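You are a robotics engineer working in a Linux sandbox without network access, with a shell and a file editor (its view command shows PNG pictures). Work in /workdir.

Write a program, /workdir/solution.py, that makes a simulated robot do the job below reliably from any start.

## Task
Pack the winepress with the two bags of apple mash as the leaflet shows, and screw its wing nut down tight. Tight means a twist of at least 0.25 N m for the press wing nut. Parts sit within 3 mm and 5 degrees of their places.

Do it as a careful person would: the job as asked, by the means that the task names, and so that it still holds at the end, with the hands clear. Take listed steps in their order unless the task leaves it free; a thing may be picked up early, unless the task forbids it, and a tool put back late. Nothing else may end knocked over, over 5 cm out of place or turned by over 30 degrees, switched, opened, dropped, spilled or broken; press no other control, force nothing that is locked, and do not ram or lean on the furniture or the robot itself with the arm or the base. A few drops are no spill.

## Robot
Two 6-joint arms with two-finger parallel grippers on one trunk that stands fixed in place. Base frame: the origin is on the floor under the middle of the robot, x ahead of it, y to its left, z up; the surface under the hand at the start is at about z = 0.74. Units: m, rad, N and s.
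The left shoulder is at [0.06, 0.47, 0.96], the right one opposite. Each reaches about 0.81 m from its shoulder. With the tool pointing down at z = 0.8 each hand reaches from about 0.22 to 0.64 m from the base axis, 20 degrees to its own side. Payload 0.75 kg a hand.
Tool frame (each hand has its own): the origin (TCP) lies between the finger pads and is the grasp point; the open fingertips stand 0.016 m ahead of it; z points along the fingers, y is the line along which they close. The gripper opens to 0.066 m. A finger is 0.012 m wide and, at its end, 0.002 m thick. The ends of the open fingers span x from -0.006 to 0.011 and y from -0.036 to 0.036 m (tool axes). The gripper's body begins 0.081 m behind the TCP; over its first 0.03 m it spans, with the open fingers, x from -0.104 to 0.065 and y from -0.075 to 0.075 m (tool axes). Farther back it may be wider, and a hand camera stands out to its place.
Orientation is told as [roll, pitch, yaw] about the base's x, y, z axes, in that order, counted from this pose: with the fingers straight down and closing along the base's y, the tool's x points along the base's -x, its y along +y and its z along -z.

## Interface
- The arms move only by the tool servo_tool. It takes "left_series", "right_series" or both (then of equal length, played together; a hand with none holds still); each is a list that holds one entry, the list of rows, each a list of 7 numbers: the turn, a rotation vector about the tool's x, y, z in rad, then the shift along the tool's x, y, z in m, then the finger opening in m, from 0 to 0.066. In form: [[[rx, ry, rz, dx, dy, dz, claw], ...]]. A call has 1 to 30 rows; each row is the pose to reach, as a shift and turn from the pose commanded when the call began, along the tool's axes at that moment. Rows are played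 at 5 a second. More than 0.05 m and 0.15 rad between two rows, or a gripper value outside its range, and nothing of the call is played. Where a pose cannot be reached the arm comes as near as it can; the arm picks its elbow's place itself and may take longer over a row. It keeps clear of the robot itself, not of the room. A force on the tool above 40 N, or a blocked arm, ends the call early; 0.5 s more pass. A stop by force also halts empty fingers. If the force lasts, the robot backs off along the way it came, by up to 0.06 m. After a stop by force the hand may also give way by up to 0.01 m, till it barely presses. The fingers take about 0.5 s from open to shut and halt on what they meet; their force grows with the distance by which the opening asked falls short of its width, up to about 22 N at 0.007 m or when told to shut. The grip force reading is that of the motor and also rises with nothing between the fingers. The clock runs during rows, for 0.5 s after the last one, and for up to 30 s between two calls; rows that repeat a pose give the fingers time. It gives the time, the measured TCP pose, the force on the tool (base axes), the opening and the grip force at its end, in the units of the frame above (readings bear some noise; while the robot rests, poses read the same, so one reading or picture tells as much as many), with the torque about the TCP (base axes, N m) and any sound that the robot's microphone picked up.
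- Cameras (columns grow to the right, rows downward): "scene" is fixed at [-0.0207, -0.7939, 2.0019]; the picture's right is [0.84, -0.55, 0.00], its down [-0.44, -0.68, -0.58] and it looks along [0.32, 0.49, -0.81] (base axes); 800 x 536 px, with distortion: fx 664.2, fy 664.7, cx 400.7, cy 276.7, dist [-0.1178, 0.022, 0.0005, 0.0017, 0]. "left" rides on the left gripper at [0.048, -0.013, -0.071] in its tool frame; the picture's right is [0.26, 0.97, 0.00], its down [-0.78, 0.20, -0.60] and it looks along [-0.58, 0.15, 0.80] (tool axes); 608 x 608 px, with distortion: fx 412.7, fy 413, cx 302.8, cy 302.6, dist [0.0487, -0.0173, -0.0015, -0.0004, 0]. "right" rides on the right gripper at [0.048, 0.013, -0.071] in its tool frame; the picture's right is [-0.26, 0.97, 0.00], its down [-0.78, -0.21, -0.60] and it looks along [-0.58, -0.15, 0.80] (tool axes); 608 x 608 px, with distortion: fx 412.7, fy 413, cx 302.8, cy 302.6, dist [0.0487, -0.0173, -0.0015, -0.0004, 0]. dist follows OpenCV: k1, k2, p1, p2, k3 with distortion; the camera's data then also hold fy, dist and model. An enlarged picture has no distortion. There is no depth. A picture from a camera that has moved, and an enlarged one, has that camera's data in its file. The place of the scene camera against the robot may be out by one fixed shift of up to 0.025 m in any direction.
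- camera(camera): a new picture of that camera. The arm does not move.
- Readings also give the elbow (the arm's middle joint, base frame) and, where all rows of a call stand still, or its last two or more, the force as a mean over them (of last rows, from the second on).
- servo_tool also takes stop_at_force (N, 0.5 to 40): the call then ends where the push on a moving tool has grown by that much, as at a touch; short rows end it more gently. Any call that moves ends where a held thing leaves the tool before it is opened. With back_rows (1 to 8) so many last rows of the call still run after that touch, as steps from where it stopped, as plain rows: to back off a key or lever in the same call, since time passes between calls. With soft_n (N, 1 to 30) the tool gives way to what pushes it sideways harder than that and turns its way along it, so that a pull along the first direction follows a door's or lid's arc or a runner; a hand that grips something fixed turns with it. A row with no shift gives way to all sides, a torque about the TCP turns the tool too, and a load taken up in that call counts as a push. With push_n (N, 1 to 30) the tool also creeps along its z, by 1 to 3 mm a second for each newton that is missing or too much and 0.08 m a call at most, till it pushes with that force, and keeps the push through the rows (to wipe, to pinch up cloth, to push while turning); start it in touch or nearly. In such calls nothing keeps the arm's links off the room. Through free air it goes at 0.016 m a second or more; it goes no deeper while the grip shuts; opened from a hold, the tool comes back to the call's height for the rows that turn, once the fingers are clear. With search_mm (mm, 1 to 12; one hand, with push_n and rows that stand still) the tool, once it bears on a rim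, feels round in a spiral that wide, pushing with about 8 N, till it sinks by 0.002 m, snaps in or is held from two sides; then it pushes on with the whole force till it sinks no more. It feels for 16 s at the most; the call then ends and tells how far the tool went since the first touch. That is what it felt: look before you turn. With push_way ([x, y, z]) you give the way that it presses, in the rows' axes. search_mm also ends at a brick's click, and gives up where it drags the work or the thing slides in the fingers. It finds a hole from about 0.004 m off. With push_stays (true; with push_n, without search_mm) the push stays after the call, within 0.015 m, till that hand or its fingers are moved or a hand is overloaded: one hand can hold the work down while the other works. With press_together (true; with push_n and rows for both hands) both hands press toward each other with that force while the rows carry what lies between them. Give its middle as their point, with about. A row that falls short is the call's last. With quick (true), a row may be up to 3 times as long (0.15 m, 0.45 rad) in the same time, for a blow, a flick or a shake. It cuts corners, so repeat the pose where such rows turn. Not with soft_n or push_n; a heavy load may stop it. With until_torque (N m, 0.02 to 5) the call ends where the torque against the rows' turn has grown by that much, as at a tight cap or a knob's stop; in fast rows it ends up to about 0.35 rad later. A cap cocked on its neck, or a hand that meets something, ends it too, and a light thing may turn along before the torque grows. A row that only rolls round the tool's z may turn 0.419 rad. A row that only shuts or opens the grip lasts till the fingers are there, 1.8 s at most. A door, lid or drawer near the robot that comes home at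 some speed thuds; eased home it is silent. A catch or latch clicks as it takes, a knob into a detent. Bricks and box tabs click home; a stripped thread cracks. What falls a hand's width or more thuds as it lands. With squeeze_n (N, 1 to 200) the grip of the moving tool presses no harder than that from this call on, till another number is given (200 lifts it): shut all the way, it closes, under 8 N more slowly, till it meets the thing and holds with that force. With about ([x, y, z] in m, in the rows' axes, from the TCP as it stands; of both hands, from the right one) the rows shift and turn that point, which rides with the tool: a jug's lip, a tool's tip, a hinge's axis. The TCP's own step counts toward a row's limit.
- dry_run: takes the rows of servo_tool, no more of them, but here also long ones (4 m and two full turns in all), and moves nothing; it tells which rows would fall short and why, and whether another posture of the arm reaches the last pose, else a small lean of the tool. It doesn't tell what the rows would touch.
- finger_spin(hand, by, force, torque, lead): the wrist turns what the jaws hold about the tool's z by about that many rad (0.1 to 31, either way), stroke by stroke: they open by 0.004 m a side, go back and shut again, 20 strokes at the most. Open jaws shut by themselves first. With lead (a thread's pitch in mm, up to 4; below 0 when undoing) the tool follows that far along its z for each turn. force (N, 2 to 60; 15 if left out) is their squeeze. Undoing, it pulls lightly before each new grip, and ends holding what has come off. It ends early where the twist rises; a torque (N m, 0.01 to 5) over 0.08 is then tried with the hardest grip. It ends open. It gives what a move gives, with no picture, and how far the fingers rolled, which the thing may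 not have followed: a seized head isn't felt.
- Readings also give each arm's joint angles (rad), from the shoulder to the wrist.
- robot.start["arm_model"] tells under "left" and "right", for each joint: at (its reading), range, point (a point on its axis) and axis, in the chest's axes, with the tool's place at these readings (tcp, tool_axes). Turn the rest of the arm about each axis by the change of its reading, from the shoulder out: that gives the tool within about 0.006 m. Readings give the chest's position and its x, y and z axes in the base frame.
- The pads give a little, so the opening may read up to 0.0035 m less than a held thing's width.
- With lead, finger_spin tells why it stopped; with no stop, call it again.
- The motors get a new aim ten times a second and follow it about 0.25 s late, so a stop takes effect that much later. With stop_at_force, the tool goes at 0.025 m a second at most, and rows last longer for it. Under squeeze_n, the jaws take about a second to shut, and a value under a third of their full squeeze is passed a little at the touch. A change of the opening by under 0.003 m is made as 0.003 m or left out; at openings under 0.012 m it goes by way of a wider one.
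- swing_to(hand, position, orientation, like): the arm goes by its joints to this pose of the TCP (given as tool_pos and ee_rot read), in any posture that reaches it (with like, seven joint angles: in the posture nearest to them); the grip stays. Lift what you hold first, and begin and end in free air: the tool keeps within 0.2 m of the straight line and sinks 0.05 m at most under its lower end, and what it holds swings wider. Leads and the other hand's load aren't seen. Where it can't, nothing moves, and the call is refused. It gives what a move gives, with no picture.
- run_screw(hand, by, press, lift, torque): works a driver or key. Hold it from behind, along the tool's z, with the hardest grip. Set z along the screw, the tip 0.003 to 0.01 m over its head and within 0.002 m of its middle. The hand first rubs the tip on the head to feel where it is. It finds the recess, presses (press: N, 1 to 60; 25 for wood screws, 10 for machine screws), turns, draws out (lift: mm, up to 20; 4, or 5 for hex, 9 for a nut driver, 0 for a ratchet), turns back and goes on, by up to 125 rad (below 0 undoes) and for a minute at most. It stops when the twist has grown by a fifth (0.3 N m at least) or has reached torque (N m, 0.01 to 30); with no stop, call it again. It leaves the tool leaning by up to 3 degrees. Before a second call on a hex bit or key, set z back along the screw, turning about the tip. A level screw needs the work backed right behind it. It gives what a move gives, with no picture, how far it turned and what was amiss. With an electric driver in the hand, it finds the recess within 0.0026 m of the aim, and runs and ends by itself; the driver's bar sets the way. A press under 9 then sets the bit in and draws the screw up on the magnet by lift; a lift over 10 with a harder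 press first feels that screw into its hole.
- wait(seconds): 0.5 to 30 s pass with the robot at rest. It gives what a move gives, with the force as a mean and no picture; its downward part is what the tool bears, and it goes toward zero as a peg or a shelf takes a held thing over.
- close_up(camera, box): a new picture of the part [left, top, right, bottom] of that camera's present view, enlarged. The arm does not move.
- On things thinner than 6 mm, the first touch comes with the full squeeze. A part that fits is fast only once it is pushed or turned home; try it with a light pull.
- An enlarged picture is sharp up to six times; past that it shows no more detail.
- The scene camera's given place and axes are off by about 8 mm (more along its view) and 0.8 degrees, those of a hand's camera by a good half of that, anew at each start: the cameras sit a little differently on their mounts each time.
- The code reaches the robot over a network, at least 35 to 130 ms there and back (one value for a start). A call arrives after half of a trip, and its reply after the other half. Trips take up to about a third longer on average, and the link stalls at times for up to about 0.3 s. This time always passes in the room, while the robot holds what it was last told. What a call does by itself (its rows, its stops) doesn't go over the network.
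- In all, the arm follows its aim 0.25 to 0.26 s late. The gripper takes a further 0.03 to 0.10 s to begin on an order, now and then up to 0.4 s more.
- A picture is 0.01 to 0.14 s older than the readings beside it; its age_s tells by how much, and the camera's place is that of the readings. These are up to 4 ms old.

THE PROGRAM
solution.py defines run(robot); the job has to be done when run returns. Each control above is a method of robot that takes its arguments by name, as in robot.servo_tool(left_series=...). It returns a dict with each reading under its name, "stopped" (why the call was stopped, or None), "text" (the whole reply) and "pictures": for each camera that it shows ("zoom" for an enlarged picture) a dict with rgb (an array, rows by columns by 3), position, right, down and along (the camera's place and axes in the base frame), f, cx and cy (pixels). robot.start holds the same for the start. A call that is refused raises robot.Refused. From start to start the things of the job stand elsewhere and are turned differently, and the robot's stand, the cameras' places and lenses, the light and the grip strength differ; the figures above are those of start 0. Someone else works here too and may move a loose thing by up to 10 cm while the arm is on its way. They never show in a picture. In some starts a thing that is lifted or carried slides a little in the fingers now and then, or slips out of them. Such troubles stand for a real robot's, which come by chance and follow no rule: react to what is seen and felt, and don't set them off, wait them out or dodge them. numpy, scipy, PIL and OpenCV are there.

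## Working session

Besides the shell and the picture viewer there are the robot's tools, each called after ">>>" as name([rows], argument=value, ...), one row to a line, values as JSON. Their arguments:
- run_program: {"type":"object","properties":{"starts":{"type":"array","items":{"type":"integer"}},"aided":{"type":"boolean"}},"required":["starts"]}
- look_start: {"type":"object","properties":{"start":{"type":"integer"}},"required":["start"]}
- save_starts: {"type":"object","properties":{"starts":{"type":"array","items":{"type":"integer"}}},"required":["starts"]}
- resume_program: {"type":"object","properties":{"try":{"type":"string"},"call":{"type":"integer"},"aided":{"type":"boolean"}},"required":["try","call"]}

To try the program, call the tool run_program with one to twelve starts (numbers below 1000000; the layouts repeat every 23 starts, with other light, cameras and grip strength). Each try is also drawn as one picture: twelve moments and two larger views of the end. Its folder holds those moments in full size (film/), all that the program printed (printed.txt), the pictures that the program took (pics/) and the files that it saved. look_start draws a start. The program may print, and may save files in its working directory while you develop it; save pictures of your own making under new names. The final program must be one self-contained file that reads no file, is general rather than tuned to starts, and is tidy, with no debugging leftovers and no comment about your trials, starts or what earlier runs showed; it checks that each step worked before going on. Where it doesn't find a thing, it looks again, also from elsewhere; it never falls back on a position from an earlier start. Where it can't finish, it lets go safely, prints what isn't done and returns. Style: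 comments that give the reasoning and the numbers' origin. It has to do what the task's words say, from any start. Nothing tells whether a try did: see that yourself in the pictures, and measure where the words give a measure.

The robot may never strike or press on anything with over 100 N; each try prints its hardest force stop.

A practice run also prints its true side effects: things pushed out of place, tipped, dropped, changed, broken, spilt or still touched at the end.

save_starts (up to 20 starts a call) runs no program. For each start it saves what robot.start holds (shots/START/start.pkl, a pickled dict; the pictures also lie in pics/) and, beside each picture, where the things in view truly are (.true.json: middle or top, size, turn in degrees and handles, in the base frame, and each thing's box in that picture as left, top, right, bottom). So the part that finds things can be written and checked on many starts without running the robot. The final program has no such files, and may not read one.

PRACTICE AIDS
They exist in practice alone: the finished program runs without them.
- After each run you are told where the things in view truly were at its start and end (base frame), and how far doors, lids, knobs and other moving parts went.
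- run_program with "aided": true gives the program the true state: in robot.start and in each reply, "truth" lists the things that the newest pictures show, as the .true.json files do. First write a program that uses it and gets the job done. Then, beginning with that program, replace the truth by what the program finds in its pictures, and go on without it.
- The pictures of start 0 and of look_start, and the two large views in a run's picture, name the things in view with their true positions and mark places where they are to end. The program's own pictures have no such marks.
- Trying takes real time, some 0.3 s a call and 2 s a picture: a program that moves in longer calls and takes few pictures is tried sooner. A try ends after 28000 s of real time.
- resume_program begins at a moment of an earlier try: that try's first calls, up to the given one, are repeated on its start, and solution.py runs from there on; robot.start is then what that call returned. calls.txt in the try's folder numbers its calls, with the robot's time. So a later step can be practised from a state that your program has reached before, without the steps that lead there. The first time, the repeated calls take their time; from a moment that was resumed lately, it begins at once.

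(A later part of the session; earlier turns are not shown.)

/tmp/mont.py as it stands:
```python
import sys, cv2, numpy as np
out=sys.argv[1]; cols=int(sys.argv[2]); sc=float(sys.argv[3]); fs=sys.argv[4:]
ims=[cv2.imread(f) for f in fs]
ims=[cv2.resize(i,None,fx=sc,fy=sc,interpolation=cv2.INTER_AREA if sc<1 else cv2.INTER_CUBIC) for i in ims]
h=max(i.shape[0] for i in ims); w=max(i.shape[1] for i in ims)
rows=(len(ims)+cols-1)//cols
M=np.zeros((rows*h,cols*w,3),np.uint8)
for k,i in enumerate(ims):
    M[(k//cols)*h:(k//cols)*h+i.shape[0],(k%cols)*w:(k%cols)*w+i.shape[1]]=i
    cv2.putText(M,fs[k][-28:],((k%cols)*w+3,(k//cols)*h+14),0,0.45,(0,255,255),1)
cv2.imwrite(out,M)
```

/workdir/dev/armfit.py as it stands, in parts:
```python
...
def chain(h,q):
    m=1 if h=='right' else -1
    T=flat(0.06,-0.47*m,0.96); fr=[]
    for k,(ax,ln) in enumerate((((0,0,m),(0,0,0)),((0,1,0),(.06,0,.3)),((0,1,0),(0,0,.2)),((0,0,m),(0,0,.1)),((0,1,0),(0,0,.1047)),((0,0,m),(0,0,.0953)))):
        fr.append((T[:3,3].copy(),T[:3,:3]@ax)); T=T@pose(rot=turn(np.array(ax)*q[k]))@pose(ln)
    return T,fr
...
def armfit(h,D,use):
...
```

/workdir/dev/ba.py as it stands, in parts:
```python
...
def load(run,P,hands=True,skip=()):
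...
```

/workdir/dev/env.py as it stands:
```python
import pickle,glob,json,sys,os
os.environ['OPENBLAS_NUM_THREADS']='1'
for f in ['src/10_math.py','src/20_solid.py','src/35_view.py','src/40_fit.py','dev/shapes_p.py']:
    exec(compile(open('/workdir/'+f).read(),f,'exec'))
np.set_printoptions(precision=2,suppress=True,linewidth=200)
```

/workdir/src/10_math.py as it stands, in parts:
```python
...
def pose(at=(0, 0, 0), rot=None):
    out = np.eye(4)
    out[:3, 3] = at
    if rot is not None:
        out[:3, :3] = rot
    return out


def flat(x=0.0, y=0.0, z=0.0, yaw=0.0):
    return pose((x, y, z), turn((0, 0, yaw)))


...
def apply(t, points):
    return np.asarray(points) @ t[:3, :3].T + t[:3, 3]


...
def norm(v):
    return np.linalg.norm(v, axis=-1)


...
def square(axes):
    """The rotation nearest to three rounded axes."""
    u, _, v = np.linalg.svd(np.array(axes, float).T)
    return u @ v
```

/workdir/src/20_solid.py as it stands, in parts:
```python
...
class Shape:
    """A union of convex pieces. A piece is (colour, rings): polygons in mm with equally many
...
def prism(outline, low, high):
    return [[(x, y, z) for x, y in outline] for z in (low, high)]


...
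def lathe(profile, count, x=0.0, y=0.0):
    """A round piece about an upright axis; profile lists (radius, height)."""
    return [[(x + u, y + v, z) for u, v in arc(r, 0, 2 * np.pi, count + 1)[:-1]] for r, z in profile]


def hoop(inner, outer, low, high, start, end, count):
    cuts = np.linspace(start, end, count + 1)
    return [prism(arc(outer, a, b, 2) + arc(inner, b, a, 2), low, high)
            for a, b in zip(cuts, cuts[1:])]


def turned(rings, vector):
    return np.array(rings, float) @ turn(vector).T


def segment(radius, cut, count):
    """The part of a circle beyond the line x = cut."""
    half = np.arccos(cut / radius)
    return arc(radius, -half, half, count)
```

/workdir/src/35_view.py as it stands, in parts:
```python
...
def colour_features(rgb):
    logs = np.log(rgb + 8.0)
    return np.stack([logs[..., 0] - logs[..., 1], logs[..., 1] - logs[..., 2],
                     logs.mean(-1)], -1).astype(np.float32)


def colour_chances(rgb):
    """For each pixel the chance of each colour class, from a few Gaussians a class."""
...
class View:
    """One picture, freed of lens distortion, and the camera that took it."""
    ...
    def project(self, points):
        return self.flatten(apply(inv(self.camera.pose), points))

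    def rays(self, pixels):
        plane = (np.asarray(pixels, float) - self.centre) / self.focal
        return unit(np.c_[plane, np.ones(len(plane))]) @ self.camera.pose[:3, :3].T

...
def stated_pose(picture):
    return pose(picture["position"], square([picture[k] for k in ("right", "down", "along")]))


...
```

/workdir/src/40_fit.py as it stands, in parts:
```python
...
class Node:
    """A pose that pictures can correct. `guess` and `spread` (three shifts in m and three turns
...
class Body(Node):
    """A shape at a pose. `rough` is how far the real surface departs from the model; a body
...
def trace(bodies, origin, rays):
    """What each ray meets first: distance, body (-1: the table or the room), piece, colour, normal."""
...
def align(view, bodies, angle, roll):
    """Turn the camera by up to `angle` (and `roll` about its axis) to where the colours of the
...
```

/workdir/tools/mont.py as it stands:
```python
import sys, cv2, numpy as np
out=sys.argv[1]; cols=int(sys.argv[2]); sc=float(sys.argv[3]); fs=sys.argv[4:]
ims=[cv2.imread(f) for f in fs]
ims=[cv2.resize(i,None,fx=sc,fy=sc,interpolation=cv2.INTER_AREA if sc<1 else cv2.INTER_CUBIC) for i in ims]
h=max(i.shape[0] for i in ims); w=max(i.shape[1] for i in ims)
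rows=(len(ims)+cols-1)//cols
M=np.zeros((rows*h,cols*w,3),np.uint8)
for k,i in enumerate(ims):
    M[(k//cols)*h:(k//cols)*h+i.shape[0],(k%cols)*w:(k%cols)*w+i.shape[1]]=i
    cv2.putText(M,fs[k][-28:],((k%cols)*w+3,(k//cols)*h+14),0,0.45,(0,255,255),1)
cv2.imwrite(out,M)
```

View /workdir/start0/pics/000_scene.png

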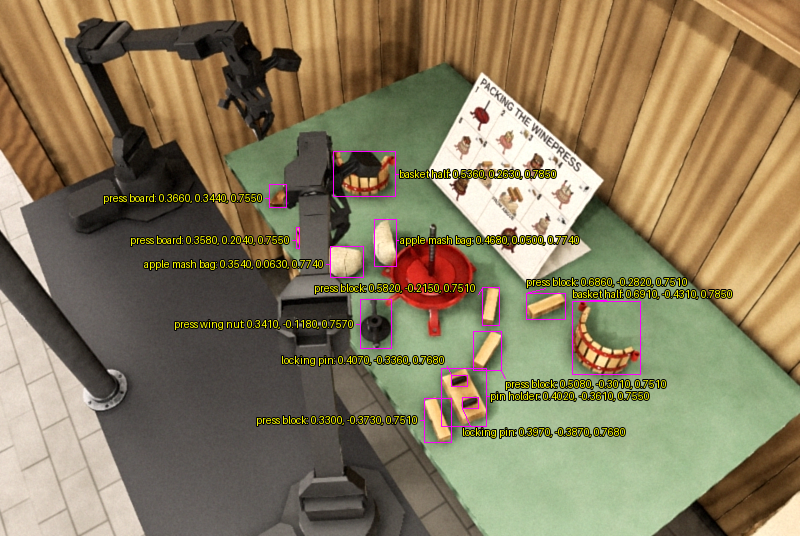

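```bash
cd /workdir; python3 - <<'E'
import json,glob,pickle
for s in range(20):
    fs=glob.glob(f'shots/{s}/pics/*.true.json')
    if s==0: print(fs); 
    seen=set()
    for f in fs:
        d=json.load(open(f))
        L=d if isinstance(d,list) else d.get('things',d)
        for t in L:
            if t['name'] not in ('apple mash bag','basket half','locking pin','press board','press block','press wing nut','pin holder') and t['name'] not in seen:
                seen.add(t['name']); print(s,t)
    st=pickle.load(open(f'shots/{s}/start.pkl','rb'))
    print(s,st['pictures']['scene']['position'],st['chest position'])
print(st.keys()); print(L[:3])
E
python3 tools/mont.py v/m.png 4 0.5 $(for s in 1 3 4 5 7 8 9 10 11 12 15 18; do ls shots/$s/pics/*scene.png; done)
```

```text
['shots/0/pics/000_scene.true.json', 'shots/0/pics/000_right.true.json', 'shots/0/pics/000_left.true.json']
0 [-0.0207 -0.7939  2.0019] [0.0003, 0.0001, 0.96]
1 [ 0.1439 -0.2918  1.7975] [0.0, 0.0002, 0.9601]
2 [-0.1329  0.0784  2.1742] [0.0001, -0.0, 0.96]
3 [ 0.2812 -0.1569  1.8664] [-0.0001, 0.0, 0.9599]
4 [ 0.1765 -0.3795  1.8882] [0.0001, 0.0001, 0.9599]
5 [ 0.2234 -0.1545  1.9161] [-0.0001, 0.0, 0.9602]
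6 [ 0.1578 -0.0032  1.8566] [-0.0001, -0.0001, 0.9601]
7 [ 0.0411 -0.1535  1.9152] [0.0, 0.0, 0.96]
8 [ 0.204  -0.3363  1.9343] [-0.0, -0.0001, 0.9601]
9 [ 0.2502 -0.2843  1.9033] [0.0001, 0.0001, 0.9599]
10 [ 0.1566 -0.3735  2.1943] [0.0001, -0.0001, 0.96]
11 [ 0.0946 -0.2104  2.2138] [0.0, -0.0001, 0.9601]
12 [ 0.2388 -0.2242  1.8793] [-0.0001, -0.0, 0.96]
13 [ 0.2664 -0.0894  1.89  ] [-0.0, -0.0, 0.96]
14 [ 0.0336 -0.3442  2.1738] [0.0, 0.0, 0.9598]
15 [-0.0106 -1.209   1.578 ] [0.0002, 0.0, 0.96]
16 [ 0.0726 -0.1566  2.2262] [-0.0001, -0.0001, 0.96]
17 [ 0.2942 -0.2582  1.8792] [0.0001, 0.0001, 0.96]
18 [ 0.1961 -0.0496  1.9364] [0.0002, -0.0, 0.9599]
19 [ 0.2711 -0.1474  1.9236] [0.0, -0.0001, 0.96]
dict_keys(['stopped', 'text', 't', 'left_tool_pos', 'left_ee_rot', 'left_wrist_force', 'left_torque', 'left_width', 'left_grasp_force', 'left_joint angles', 'left_elbow', 'right_tool_pos', 'right_ee_rot', 'right_wrist_force', 'right_torque', 'right_width', 'right_grasp_force', 'right_joint angles', 'right_elbow', 'chest position', 'chest axes', 'pictures', 'arm_model'])
[{'name': 'apple mash bag', 'centre': [0.381, 0.112, 0.774], 'size': [0.105, 0.044, 0.068], 'yaw': -47.0, 'tilt': 0, 'foot_top_z': [0.74, 0.808], 'box': [119, 60, 234, 163]}, {'name': 'basket half', 'centre': [0.721, 0.166, 0.785], 'size': [0.165, 0.064, 0.09], 'yaw': 55.0, 'tilt': 0, 'foot_top_z': [0.74, 0.83], 'box': [138, 337, 242, 440]}, {'name': 'locking pin', 'centre': [0.374, -0.296, 0.768], 'size': [0.008, 0.032, 0.044], 'yaw': -102.0, 'tilt': 0, 'foot_top_z': [0.746, 0.79]}]
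```

View /workdir/v/m.png

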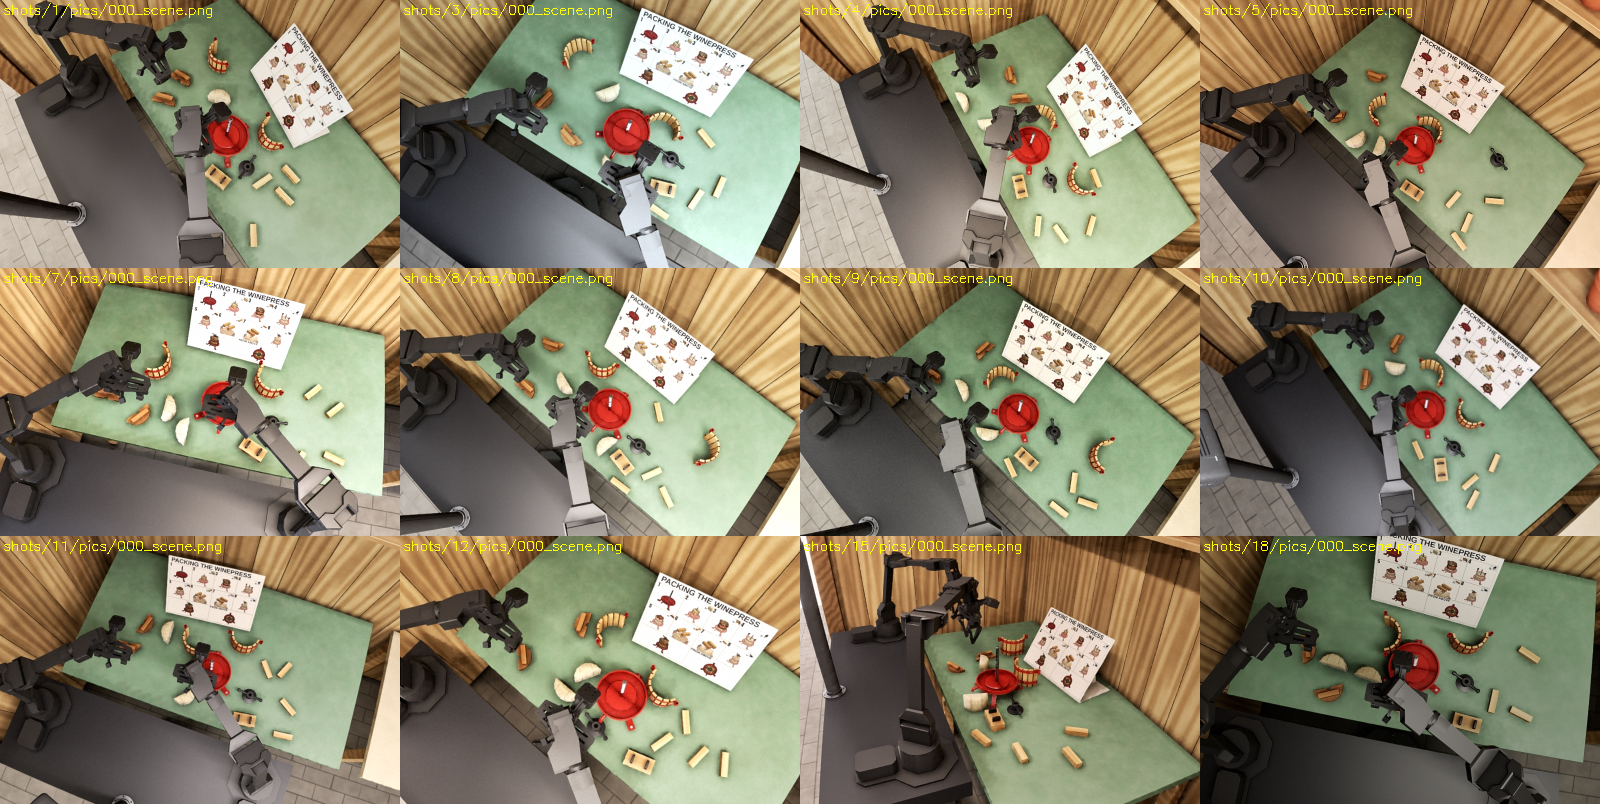

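```bash
cd /workdir; python3 - <<'E'
import pickle
d=pickle.load(open('dev/par2.pkl','rb'))
for k,v in d[0].items(): print(k,{a:round(float(b),1) for a,b in v.items()})
E
sed -n 1,40p dev/ba.py; ls runs/008_start2 runs/005_start1 runs/007_start6 runs/009_start2| head -80; grep -rh -i leaflet runs/*/printed.txt runs/*/*.json 2>/dev/null | head -3 | cut -c1-600
```

```text
press {'R': 90.0, 'Ri': 84.8, 'rim': 70.0, 'floor': 54.4, 'bot': 55.4, 'pR': 54.8, 'pr': 52.2, 'ph': 64.1, 'pc': 60.4, 'ribL': 80.2, 'ribW': 1.5, 'ribH': 72.3, 'sr': 6.7, 'top': 224.8, 'f0': 84.8, 'f1': 121.6, 'fw': 12.3, 'ft': 5.5, 'bx': 113.0, 'bh': 8.0, 'lw': 8.2, 'l0': 88.4, 'l1': 100.1, 'u0': 49.4, 'u1': 72.2}
basket {'ri': 57.3, 'ro': 64.9, 'w': 9.2, 'a0': 14.9, 'rb': 67.2, 'b0': 15.8, 'b1': 30.5, 'b2': 72.1, 'b3': 86.9, 'be': 4.1, 'sx': 10.6, 'sy': 75.5, 'sr': 6.8, 's0': 70.5, 's1': 90.6}
board {'R': 54.8, 'cut': 2.0, 't': 13.7, 'c0': 19.4, 'c1': 36.9, 'cl': 38.8, 'nr': 9.0}
nut {'R': 34.1, 'e': 3.9, 'hr': 15.7, 'hz': 7.4, 'top': 32.8, 'wr': 5.4, 'wz': 25.3, 'br': 8.4, 'bx': 52.5}
pin {'w': 15.8, 't': 3.6, 'h': 20.0, 'ch': 3.5, 'py': 9.0, 'pr': 2.5, 'pl': 24.0}
bag {'R': 50.7, 'cut': 9.5, 'R0': 46.4, 'cut0': 12.2, 'R1': 50.5, 'cut1': 9.9, 'h': 64.6, 'z0': 6.0, 'z1': 62.0}
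block {'l': 42.5, 'w': 12.0, 'h': 22.0}
holder {'l': 50.0, 'w': 26.0, 'h': 30.0}
finger {'zt': 16.0, 'xa': -6.0, 'xb': 6.0, 't': 2.0, 'zk': -35.0, 'ka': -22.0, 'kb': 22.0, 'ki': 3.0, 'ko': 20.0, 'zb': -50.0, 'ba': -27.0, 'bb': 27.0, 'bi': 4.0, 'bo': 23.0}
exec(open('/workdir/dev/env.py').read())
import scipy.sparse as sp
ONT=np.array([1e-3,1e-3,1e-5,1e-4,1e-4,.4*DEG])*[.4,.4,1,1,1,1]
def ba(groups,free,reach,iters=4,extra=[]):
    """groups: list of (views,bodies); bodies carry .kind"""
    keys=[(k,p) for k in free for p in PAR[k] if p not in FIXED.get(k,())]
    nodes=[n for vs,bs in groups for n in [v.camera for v in vs]+bs]
    nodes=[n for n in dict.fromkeys(nodes) if n.spread is not None]; slot={n:6*i for i,n in enumerate(nodes)}
    N=6*len(nodes)+len(keys)
    for vs,bs in groups:
        for v in vs:
            if v.hand: v.hiders=fingers(v.hand,v.camera.pose,v.w+.004)+fingers(v.hand,v.camera.pose,v.w-.008)
    every=[Lines(v,bs+v.hiders,reach) for vs,bs in groups for v in vs]
    S={k:mk(k) for k in free}
    dV={k:np.array([mk(k,{**PAR[k],p:PAR[k][p]+.1}).corners-S[k].corners for kk,p in keys if kk==k])/.1 for k in free}
    col={k:np.array([6*len(nodes)+i for i,(kk,p) in enumerate(keys) if kk==k]) for k in free}
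    for blur in np.geomspace(reach/2,max(reach/6,.6),iters):
        H=np.zeros((N,N)); g=np.zeros(N); rr=[]
        for l in every:
            if not len(l.pixel): continue
            miss,w,jc,jb=l.measure(blur); rr.append(np.c_[miss,l.match])
            for i,b in enumerate(l.bodies):
                m=l.body==i
                if not m.any(): continue
                J=[jc[m]]; c=[slot[l.view.camera]+np.arange(6)]
                if b in slot: J.append(jb[m]); c.append(slot[b]+np.arange(6))
                if b.kind in free:
                    e=b.shape.edges[l.edge[m]]; t=l.share[m][None,:,None]
                    J.append(((dV[b.kind][:,e[:,0]]*(1-t)+dV[b.kind][:,e[:,1]]*t)*jb[m,:3]).sum(2).T); c.append(col[b.kind])
                J=np.hstack(J); c=np.concatenate(c)
                H[np.ix_(c,c)]+=J.T@(J*w[m,None]); g[c]+=J.T@(w[m]*miss[m])
        for n in nodes:
            s=slice(slot[n],slot[n]+6); H[s,s]+=np.diag(n.spread**-2); g[s]+=step_of(inv(n.pose)@n.guess)*n.spread**-2
        for i in range(len(keys)): H[6*len(nodes)+i,6*len(nodes)+i]+=1/1.5**2
        d=np.linalg.solve(H,g)
        for n in nodes: n.pose=n.pose@step(d[slot[n]:slot[n]+6])
        for i,(k,p) in enumerate(keys): PAR[k][p]+=d[6*len(nodes)+i]
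        S={k:mk(k) for k in free}
        for vs,bs in groups:
            for b in bs:
runs/005_start1:
calls.txt
film
film.png
log.pkl
pics
printed.txt
solution.py

runs/007_start6:
calls.txt
film
film.png
log.pkl
pics
printed.txt
solution.py

runs/008_start2:
calls.txt
film
film.png
log.pkl
pics
printed.txt
solution.py

runs/009_start2:
calls.txt
film
film.png
log.pkl
pics
printed.txt
solution.py
```

```bash
cd /workdir; cat > src/25_parts.py <<'E'


# ---------------------------------------------------------------- the things (mm, measured in pictures)

def press_shape():
    """Origin on the table under the spindle, the spout towards -x, the rib along y."""
    rib = [[(-2, y, 55), (2, y, 55), (2, y, 68), (0, y, 72), (-2, y, 68)] for y in (-80, 80)]
    pieces = [(RED, lathe([(86.5, 52), (86.5, 55)], 24)),
              (RED, lathe([(55, 55), (55, 60.5), (52.2, 64)], 40)), (RED, rib),
              (BLACK, lathe([(6.8, 64), (6.8, 223), (4.8, 225)], 16))]
    pieces += [(RED, rings) for rings in hoop(85, 90, 55, 70, 0, 2 * np.pi, 48)]
    leg = [box(88.4, 100, -8.2, 8.2, 5.5, 0)[0], box(52, 74, -8.2, 8.2, 52, 0)[0]]
    for angle in (0, 120 * DEG, -120 * DEG):
        pieces += [(RED, turned(rings, (0, 0, angle))) for rings in (box(85, 121.6, -12.3, 12.3, 0, 5.5), leg)]
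    return Shape(pieces + [(RED, box(-118, -89, -7, 7, 50, 60))])


def bag_shape():
    """As for all half-round parts: origin under the middle of the arc, which bulges along x."""
    levels = ((46.5, 12, 0), (50.7, 9.5, 6), (50.7, 9.7, 61), (49, 11, 65.5), (44, 15, 68))
    return Shape([(CLOTH, [[(x, y, z) for x, y in segment(r, cut, 15)] for r, cut, z in levels])])


def basket_shape():
    pieces = [(WOOD, turned(box(57.3, 64.9, -9.2, 9.2, 0, 90), (0, 0, a))) for a in STAVES]
    for low, high in ((15.8, 30.5), (72, 87)):
        pieces += [(RED, rings) for rings in hoop(66, 67.2, low, high, -85.9 * DEG, 85.9 * DEG, 16)]
    return Shape(pieces + [(RED, lathe([(6.9, 70.5), (6.9, 90.5)], 16, SOCKET[0], side * SOCKET[1]))
                           for side in (1, -1)])


def board_shape():
    wing = [(2, 8.8)] + arc(54.8, 9.2 * DEG, 87.9 * DEG, 9)
    outlines = wing, [(x, -y) for x, y in wing], [(8.5, 8.8), (8.5, -8.8)] + arc(54.8, -9.2 * DEG, 9.2 * DEG, 3)
    return Shape([(BROWN, prism(outline, 0, 13.8)) for outline in outlines]
                 + [(BROWN, box(19.3, 37, -38.8, 38.8, 13.8, 30))])


def pin_shape():
    """Origin under the head, which is wide along x; the two prongs hang below."""
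    head = [(-15.8, 0), (15.8, 0), (15.8, 16.5), (12.3, 20), (-12.3, 20), (-15.8, 16.5)]
    return Shape([(BLACK, [[(x, y, z) for x, z in head] for y in (-3.6, 3.6)])]
                 + [(BLACK, lathe([(2.5, -24), (2.5, 0)], 12, side * SOCKET[0], 0)) for side in (1, -1)])


def nut_shape():
    """Origin under the flange, the wings along x."""
    pieces = [lathe([(34, 0), (34, 3.9), (15.7, 7.4)], 32), lathe([(15.7, 7.4), (15.7, 32.8)], 24)]
    for profile in ([(5.4, 10), (5.4, 47.5)], [(5.4, 46.5), (8.4, 52.5), (7.1, 57.5), (3.5, 61)]):
        pieces += [turned(lathe(profile, 12), (0, side * np.pi / 2, 0)) + (0, 0, 25.3) for side in (1, -1)]
    return Shape([(BLACK, rings) for rings in pieces])


def finger_shape(side):
    """In the tool's axes, with the gripping face at y = 0."""
    levels = ((-1.3, 8.7, 0, 1.7, 14), (-15.3, 16.3, 3.9, 19.5, -25), (-25, 22, 6, 24, -52))
    rings = np.array([box(x0, x1, y0, y1, z, z)[0] for x0, x1, y0, y1, z in levels]) * (1, side, 1)
    return Shape([(BLACK, rings[:2]), (BLACK, rings[1:]),
                  (BLACK, np.array(box(-25, 31, 6, 24, -74, -42)) * (1, side, 1))])


def palm_shape(side):
    """Rail, motor, the housing behind the hand and the hand camera on its stalk."""
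    boxes = ((-21, 21, -75, 75, -100, -74), (-39, 22, -30, 30, -165, -86), (-114, -39, -26, 26, -142, -96),
             (21, 65, -13 * side - 13, -13 * side + 13, -96, -73))
    return Shape([(BLACK, box(*b)) for b in boxes])


def limb_shape(length):
    return Shape([(BLACK, lathe([(38, -25), (38, length / MM + 25)], 8))])


STAVES = np.linspace(-75.1, 75.1, 8) * DEG
SOCKET = (10.6, 75.5)
PRESS, BAG, BASKET, BOARD, PIN, NUT = (press_shape(), bag_shape(), basket_shape(), board_shape(),
                                       pin_shape(), nut_shape())
BLOCK = Shape([(WOOD, box(-42.5, 42.5, -12, 12, 0, 22))])
HOLDER = Shape([(WOOD, box(-50, 50, -26, 26, 0, 30))])
FINGERS = {side: finger_shape(side) for side in (1, -1)}
E
cat > dev/env.py <<'E'
import pickle,glob,json,sys,os
os.environ['OPENBLAS_NUM_THREADS']='1'
for f in sorted(glob.glob('/workdir/src/*.py')):
    exec(compile(open(f).read(),f,'exec'))
exec(compile(open('/workdir/dev/util.py').read(),'util.py','exec'))
np.set_printoptions(precision=2,suppress=True,linewidth=200)
E
cat > dev/util.py <<'E'
KIND={'apple mash bag':BAG,'basket half':BASKET,'locking pin':PIN,'press board':BOARD,'press block':BLOCK,'press wing nut':NUT,'pin holder':HOLDER}
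OFF={BAG:31,BASKET:34.3,BOARD:28.5}
def true_pose(t):
    k=KIND[t['name']]; c=t['centre']; T=flat(c[0],c[1],t['foot_top_z'][0],t['yaw']*DEG)
    if k in OFF: T=T@flat(yaw=np.pi/2)@flat(x=-OFF[k]*MM)
    if k is PIN: T=T@flat(z=0.024,yaw=np.pi/2)
    return k,T
def draw(lines,scale=1):
    im=cv2.resize(lines.view.rgb[...,::-1].clip(0,255).astype(np.uint8),None,fx=scale,fy=scale,interpolation=cv2.INTER_CUBIC)
    if not len(lines.body): return im
    fr=np.array([b.pose for b in lines.bodies])[lines.body]
    px=lines.view.project(np.einsum('nij,nj->ni',fr[:,:3,:3],lines.point)+fr[:,:3,3])
    m=getattr(lines,'match',np.ones(len(px)))
    for p,w in zip(px,m): cv2.circle(im,tuple(int(x) for x in np.round(((p+.5)*scale-.5)*16)),16,(255,255,0) if w>.5 else (255,0,255),-1,cv2.LINE_AA,4)
    return im
def tile(ims,cols):
    h=max(i.shape[0] for i in ims); w=max(i.shape[1] for i in ims)
    M=np.zeros(((len(ims)+cols-1)//cols*h,cols*w,3),np.uint8)
    for k,i in enumerate(ims): M[k//cols*h:k//cols*h+i.shape[0],k%cols*w:k%cols*w+i.shape[1]]=i
    return M
def rpy(a): return Rotation.from_euler('xyz',a).as_matrix()@np.diag([-1.,1,-1])
def start_of(s):
    st=pickle.load(open(f'/workdir/shots/{s}/start.pkl','rb')); T={}
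    for f in glob.glob(f'/workdir/shots/{s}/pics/*.true.json'):
        d=json.load(open(f))
        for t in (d if isinstance(d,list) else d['things']): T[(t['name'],tuple(t['centre']))]=t
    return st,list(T.values())
if 'PALETTE' not in globals():
  PALETTE=[(GREEN,(-.2,.25,4.7),(.12,.15,.8)),(RED,(1.5,.1,3.8),(.5,.25,.7)),(RED,(.8,.05,4.7),(.25,.1,.4)),(WOOD,(.28,.55,4.8),(.15,.2,.6)),(BROWN,(.45,.7,4.4),(.15,.2,.6)),
 (CLOTH,(.08,.23,5.1),(.07,.12,.45)),(BLACK,(.04,0,3.5),(.12,.12,.7))]
E
cat > /tmp/a.py <<'E'
exec(open('/workdir/dev/env.py').read())
from scipy.optimize import least_squares
out={}; ims=[]
for s in range(20):
    st,T=start_of(s); pic=st['pictures']['scene']
    cam=Node(stated_pose(pic),[.02]*3+[.015]*3); v=View(pic,cam)
    B=[Body(*true_pose(t),rough=.5*MM) for t in T if t['name'] in KIND]
    align(v,B,.04,.02); ev=fit([v],B,(8,4,3))
    ch=colour_chances(v.rgb); f=colour_features(v.rgb)
    g=ch[...,GREEN]>.8
    white=((abs(f[...,0]-.04)<.08)&(abs(f[...,1]-.05)<.12)&(f[...,2]>4.9)).astype(np.uint8)
    white=cv2.morphologyEx(white,cv2.MORPH_OPEN,np.ones((3,3)))
    n,lab,stt,cen=cv2.connectedComponentsWithStats(white)
    P=v.project(np.array([.8,0,.87])); k=[i for i in range(1,n) if norm(cen[i]-P)<90]
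    res=None
    if k:
        k=max(k,key=lambda i:stt[i,4]); hull=cv2.convexHull(np.argwhere(lab==k)[:,::-1].astype(np.int32))
        q=cv2.approxPolyDP(hull,8,True)[:,0].astype(float)
        if len(q)==4:
            def cor(x): return apply(flat(x[0],x[1],TABLE,x[2]),[(0,-x[3],0),(0,x[3],0),(x[4],x[3],x[5]),(x[4],-x[3],x[5])])
            def r(x):
                p=v.project(cor(x)); d=p[:,None]-q[None]; return d[np.arange(4),norm(d).argmin(1)].ravel()
            o=least_squares(r,[.75,0,0,.2,.1,.26]); res=(o.x*[1e3,1e3,1/DEG,1e3,1e3,1e3]).round(),round(o.cost,1)
    print(s,len(B),ev[0].match.mean().round(2),np.median(v.rgb[g],0),np.median(f[g],0),res)
    out[s]=cam.pose; ims.append(draw(ev[0]))
pickle.dump(out,open('dev/scenecams.pkl','wb'))
cv2.imwrite('v/m.png',tile([ims[i] for i in (3,15,18,9)],2))
E
python3 /tmp/a.py
```

```text
0 14 0.63 [145.19 170.62 128.43] [-0.15  0.27  5.04] None
1 14 0.7 [142.55 163.95 128.17] [-0.12  0.23  5.02] None
2 14 0.61 [133.46 156.14 116.78] [-0.15  0.26  4.96] (array([711., -18.,  -7., 210., 152., 254.]), np.float64(0.0))
3 14 0.63 [165.28 201.06 174.5 ] [-0.18  0.13  5.23] (array([ 737., -153.,    5.,  208.,  141.,  270.]), np.float64(0.4))
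4 14 0.65 [169.03 187.74 143.23] [-0.1   0.26  5.16] (array([ 698., -110.,   -3.,  211.,  155.,  252.]), np.float64(0.2))
5 14 0.73 [123.4  136.6   97.73] [-0.1   0.31  4.84] (array([723.,  65.,   5., 210., 157., 245.]), np.float64(0.3))
6 14 0.62 [137.22 161.04 116.53] [-0.15  0.3   4.98] (array([805., -77.,   1., 209., 147., 243.]), np.float64(25.8))
7 14 0.63 [172.   195.81 153.23] [-0.12  0.23  5.2 ] (array([ 692., -151.,   -4.,  210.,  151.,  258.]), np.float64(0.1))
8 14 0.68 [178.1  201.81 164.48] [-0.12  0.2   5.24] (array([ 733., -127.,   -3.,  211.,  156.,  246.]), np.float64(1.2))
9 14 0.71 [139.11 168.7  128.5 ] [-0.18  0.26  5.03] (array([759., -36.,   8., 208., 148., 260.]), np.float64(0.3))
10 14 0.67 [127.52 155.33 126.5 ] [-0.18  0.19  4.97] (array([722., -88.,   8., 211., 153., 246.]), np.float64(1.3))
11 14 0.65 [140.04 162.64 128.51] [-0.14  0.22  5.02] (array([699., -46.,   5., 210., 156., 250.]), np.float64(0.6))
12 14 0.67 [163.82 184.64 141.75] [-0.11  0.25  5.14] None
13 14 0.68 [133.01 152.33 112.98] [-0.12  0.28  4.94] (array([747., -84.,   0., 209., 129., 249.]), np.float64(103.2))
14 14 0.71 [138.79 166.87 132.83] [-0.17  0.21  5.03] (array([ 704., -162.,  -10.,  210.,  152.,  249.]), np.float64(0.5))
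15 14 0.73 [134.3  148.87 112.45] [-0.09  0.26  4.93] (array([723., -85.,  10., 208., 147., 260.]), np.float64(1.1))
16 14 0.67 [163.64 185.78 147.53] [-0.11  0.22  5.15] (array([771.,  32.,  -7., 210., 153., 249.]), np.float64(1.5))
17 14 0.68 [127.12 143.56 113.11] [-0.11  0.22  4.91] (array([765., -86.,   8., 210., 147., 258.]), np.float64(0.7))
18 14 0.69 [102.   123.03  93.33] [-0.18  0.26  4.73] None
19 14 0.73 [136.96 166.32 127.13] [-0.18  0.25  5.01] None
```

View /workdir/v/m.png

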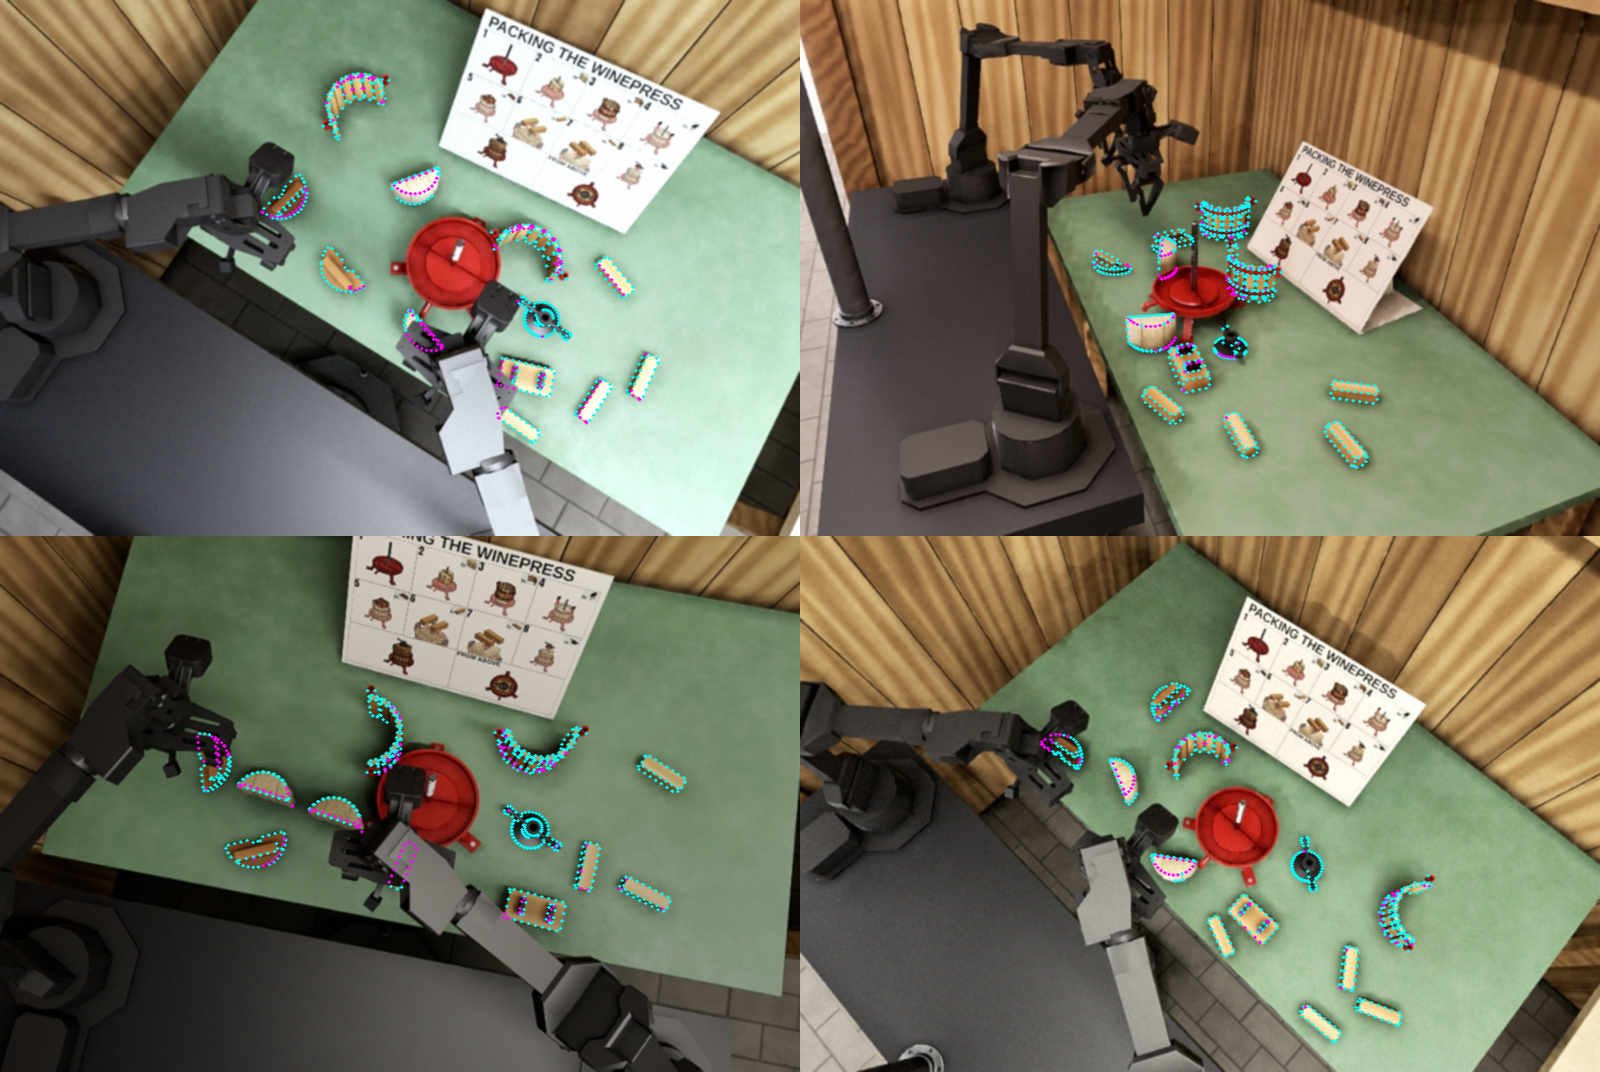

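```bash
cd /workdir; cat >> src/25_parts.py <<'E'
# An A3 sheet that leans back by 30 degrees, in strips so that its slope shows in the height map.
LEAFLET = Shape([(CLOTH, [box(x, 151, -210, 210, z, z)[0] for x, z in ((0.577 * low, low), (0.577 * low + 25, low + 43))])
                 for low in range(0, 257, 43)])
E
sed -n 40,74p dev/ba.py; cat > /tmp/a.py <<'E'
exec(open('/workdir/dev/env.py').read())
C=pickle.load(open('dev/scenecams.pkl','rb')); data=[]; PP={}
def mount(h):
    sg=1 if h=='left' else -1
    return pose((0.048,-0.013*sg,-0.071),square([[0.26*sg,0.97,0],[-0.78,0.2*sg,-0.6],[-0.58,0.15*sg,0.8]]))
exec(open('/workdir/dev/armfit.py').read())
def armbodies(st,h):
    q=np.array(st[h+'_joint angles'])[[0,1,3,4,5,6]]; T,fr=chain(h,q); out=[]
    P=[fr[0][0]-[0,0,.15]]+[f[0] for f in fr[1:]]+[T[:3,3]]
    for a,b in zip(P,P[1:]):
        for t in np.linspace(0,1,5): out.append(Body(BALL,pose(a+(b-a)*t)))
    for p in ((-.08,0,-.12),(0,.05,-.08),(0,-.05,-.08)): out.append(Body(BALL,pose(apply(T,p))))
    return out
BALL=Shape([(OTHER,lathe([(45,-80),(80,-35),(80,35),(45,80)],8))])
def labels(v,B,tag,stride):
    g=np.stack(np.meshgrid(*(np.arange(0,n,stride) for n in v.size)),-1); o=v.camera.pose[:3,3]; r=v.rays(g.reshape(-1,2))
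    d,b,p,c,n=trace(B+v.hiders,o,r); X=o+r*d[:,None]
    c[(b<0)&((X[:,0]<.29)|(X[:,0]>.68)|(X[:,1]>.38)|(X[:,1]<-.65))]=OTHER; c[b>=len(B)]=OTHER
    c=c.reshape(g.shape[:2]); rgb=v.rgb[::stride,::stride]
    gm=np.median(rgb[c==GREEN],0) if (c==GREEN).sum()>300 else None
    if gm is None: return
    for k in range(6):
        m=ndimage.binary_erosion(c==k,iterations=1 if k else 3)
        px=rgb[m]
        if len(px)>20: data.append((tag,k,gm,px[np.random.permutation(len(px))[:600]]))
ims=[]
for s in range(20):
    st,T=start_of(s); pic=st['pictures']['scene']
    v=View(pic,Node(C[s])); B=[Body(*true_pose(t),rough=.5*MM) for t in T if t['name'] in KIND]
    red=colour_chances(v.rgb)[...,RED]
    def sc(x,y):
        p=v.project(apply(flat(x,y,TABLE+.065),np.c_[np.array(arc(.08,0,6.28,30)),np.zeros(30)])).astype(int); return red[p[:,1],p[:,0]].sum()
    xy=max(((x,y) for x in np.arange(.35,.61,.05) for y in np.arange(-.25,.11,.05)),key=lambda p:sc(*p)); PP[s]=xy
    B.append(Body(PRESS,flat(*xy,TABLE),rough=.5*MM)); v.hiders=armbodies(st,'left')+armbodies(st,'right')
    labels(v,B,(s,'scene'),1); o=[]
    for h in ('left','right'):
        pic=st['pictures'][h]; v=View(pic,Node(stated_pose(pic),[.02]*3+[.1]*3)); Tl=v.camera.pose@inv(mount(h))
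        def hid(): 
            Tl=v.camera.pose@inv(mount(h)); v.hiders=[Body(FINGERS[k],Tl@flat(y=k*w/2)) for k in (1,-1) for w in (.058,.066,.074)]
        hid(); align(v,B,.15,.1); hid(); ev=fit([v],B,(25,12,6)); hid(); ev=fit([v],B,(5,)); q=ev[0].match.mean() if len(ev[0].match) else 0; o.append(round(q,2))
        if q>.55: labels(v,B,(s,h),2)
        ims.append(cv2.resize(draw(ev[0]),None,fx=.5,fy=.5,interpolation=cv2.INTER_AREA))
    print(s,np.round(xy,2),o)
pickle.dump(data,open('dev/colours.pkl','wb')); pickle.dump(PP,open('dev/presses.pkl','wb'))
cv2.imwrite('v/m.png',tile(ims[:24],6))
E
python3 /tmp/a.py
```

```text
            for b in bs:
                if b.kind in free: b.shape=S[b.kind]
        for l in every:
            for i,b in enumerate(l.bodies):
                m=l.body==i
                if m.any() and b.kind in free:
                    e=b.shape.corners[b.shape.edges[l.edge[m]]]; l.point[m]=e[:,0]+l.share[m,None]*(e[:,1]-e[:,0])
    rr=np.vstack(rr); print('reach',reach,'match',(rr[:,1]>.5).mean().round(3),'rms',np.sqrt((rr[rr[:,1]>.5,0]**2).mean()).round(3))
    return every
FIXED={'block':('l','w','h'),'holder':('l','w','h'),'pin':('pl','py','pr','h'),'board':('nr',),'bag':('z0','z1')}
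def load(run,P,hands=True,skip=()):
    L=pickle.load(open(f'/workdir/runs/{run}/log.pkl','rb'))
    S={k:mk(k) for k in PAR if k!='finger'}
    bodies=[]
    for k,T in (true_pose(t) for t in L[0]['truth'] if t['name'] in KIND):
        b=Body(S[k],T,ONT*([3,3,1,1,1,1] if k in('bag','basket','board') else 1),rough=.001 if k=='bag' else .0003); b.kind=k; bodies.append(b)
    press=Body(S['press'],P,[.02,.02,1e-5,1e-4,1e-4,.2],rough=.0005); press.kind='press'
    pics=[d for d in L if d['tag']=='pic']
    p=pics[0]['pictures']['scene']; sc=Node(stated_pose(p),[.02]*3+[.02]*3)
    v=View(p,sc); v.hand=None
    align(v,bodies,2*DEG,1*DEG); fit([v],[Body(b.shape,b.pose,None,b.rough) for b in bodies],(5,3))
    views=[]
    for d in pics[1:]:
        p=list(d['pictures'].values())[0]; h=d['cam']
        if h=='scene': v=View(p,sc); v.hand=None; views.append(v)
        elif d['box'] is None and hands:
            v=View(p,Node(stated_pose(p),[.01]*3+[.1]*3)); v.hand=h; v.w=d[h+'_width']; v.q=d[h+'_joint angles']; v.hiders=fingers(h,v.camera.pose,v.w)
            fb=[Body(b.shape,b.pose,None,b.rough) for b in bodies+[press]]
            align(v,fb,7*DEG,6*DEG)
            for r in (16,10,5):
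                v.hiders=fingers(h,v.camera.pose,v.w); fit([v],fb,(r,))
            views.append(v)
    return views,bodies+[press]
def show():
    for k in PAR: print(k,{a:round(float(b),1) for a,b in PAR[k].items()})
0 [ 0.5 -0.1] [np.float64(0.74), np.float64(0.76)]
1 [ 0.45 -0.05] [np.float64(0.73), np.float64(0.71)]
2 [ 0.45 -0.1 ] [np.float64(0.72), np.float64(0.72)]
3 [ 0.5 -0.1] [np.float64(0.64), np.float64(0.73)]
4 [ 0.45 -0.15] [np.float64(0.64), np.float64(0.71)]
5 [ 0.5 -0. ] [np.float64(0.72), np.float64(0.73)]
6 [ 0.55 -0.1 ] [np.float64(0.75), np.float64(0.71)]
7 [ 0.45 -0.15] [np.float64(0.67), np.float64(0.68)]
8 [ 0.5  -0.15] [np.float64(0.69), np.float64(0.76)]
9 [ 0.55 -0.1 ] [np.float64(0.7), np.float64(0.73)]
10 [ 0.45 -0.1 ] [np.float64(0.73), np.float64(0.69)]
11 [ 0.45 -0.15] [np.float64(0.74), np.float64(0.74)]
12 [ 0.5 -0.1] [np.float64(0.68), np.float64(0.69)]
13 [ 0.5 -0.1] [np.float64(0.68), np.float64(0.71)]
14 [ 0.45 -0.05] [np.float64(0.73), np.float64(0.73)]
15 [ 0.45 -0.1 ] [np.float64(0.73), np.float64(0.7)]
16 [ 0.5 -0. ] [np.float64(0.67), np.float64(0.72)]
17 [ 0.5 -0.1] [np.float64(0.69), np.float64(0.69)]
18 [ 0.45 -0.05] [np.float64(0.65), np.float64(0.67)]
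19 [ 0.5 -0.1] [np.float64(0.7), np.float64(0.73)]
```

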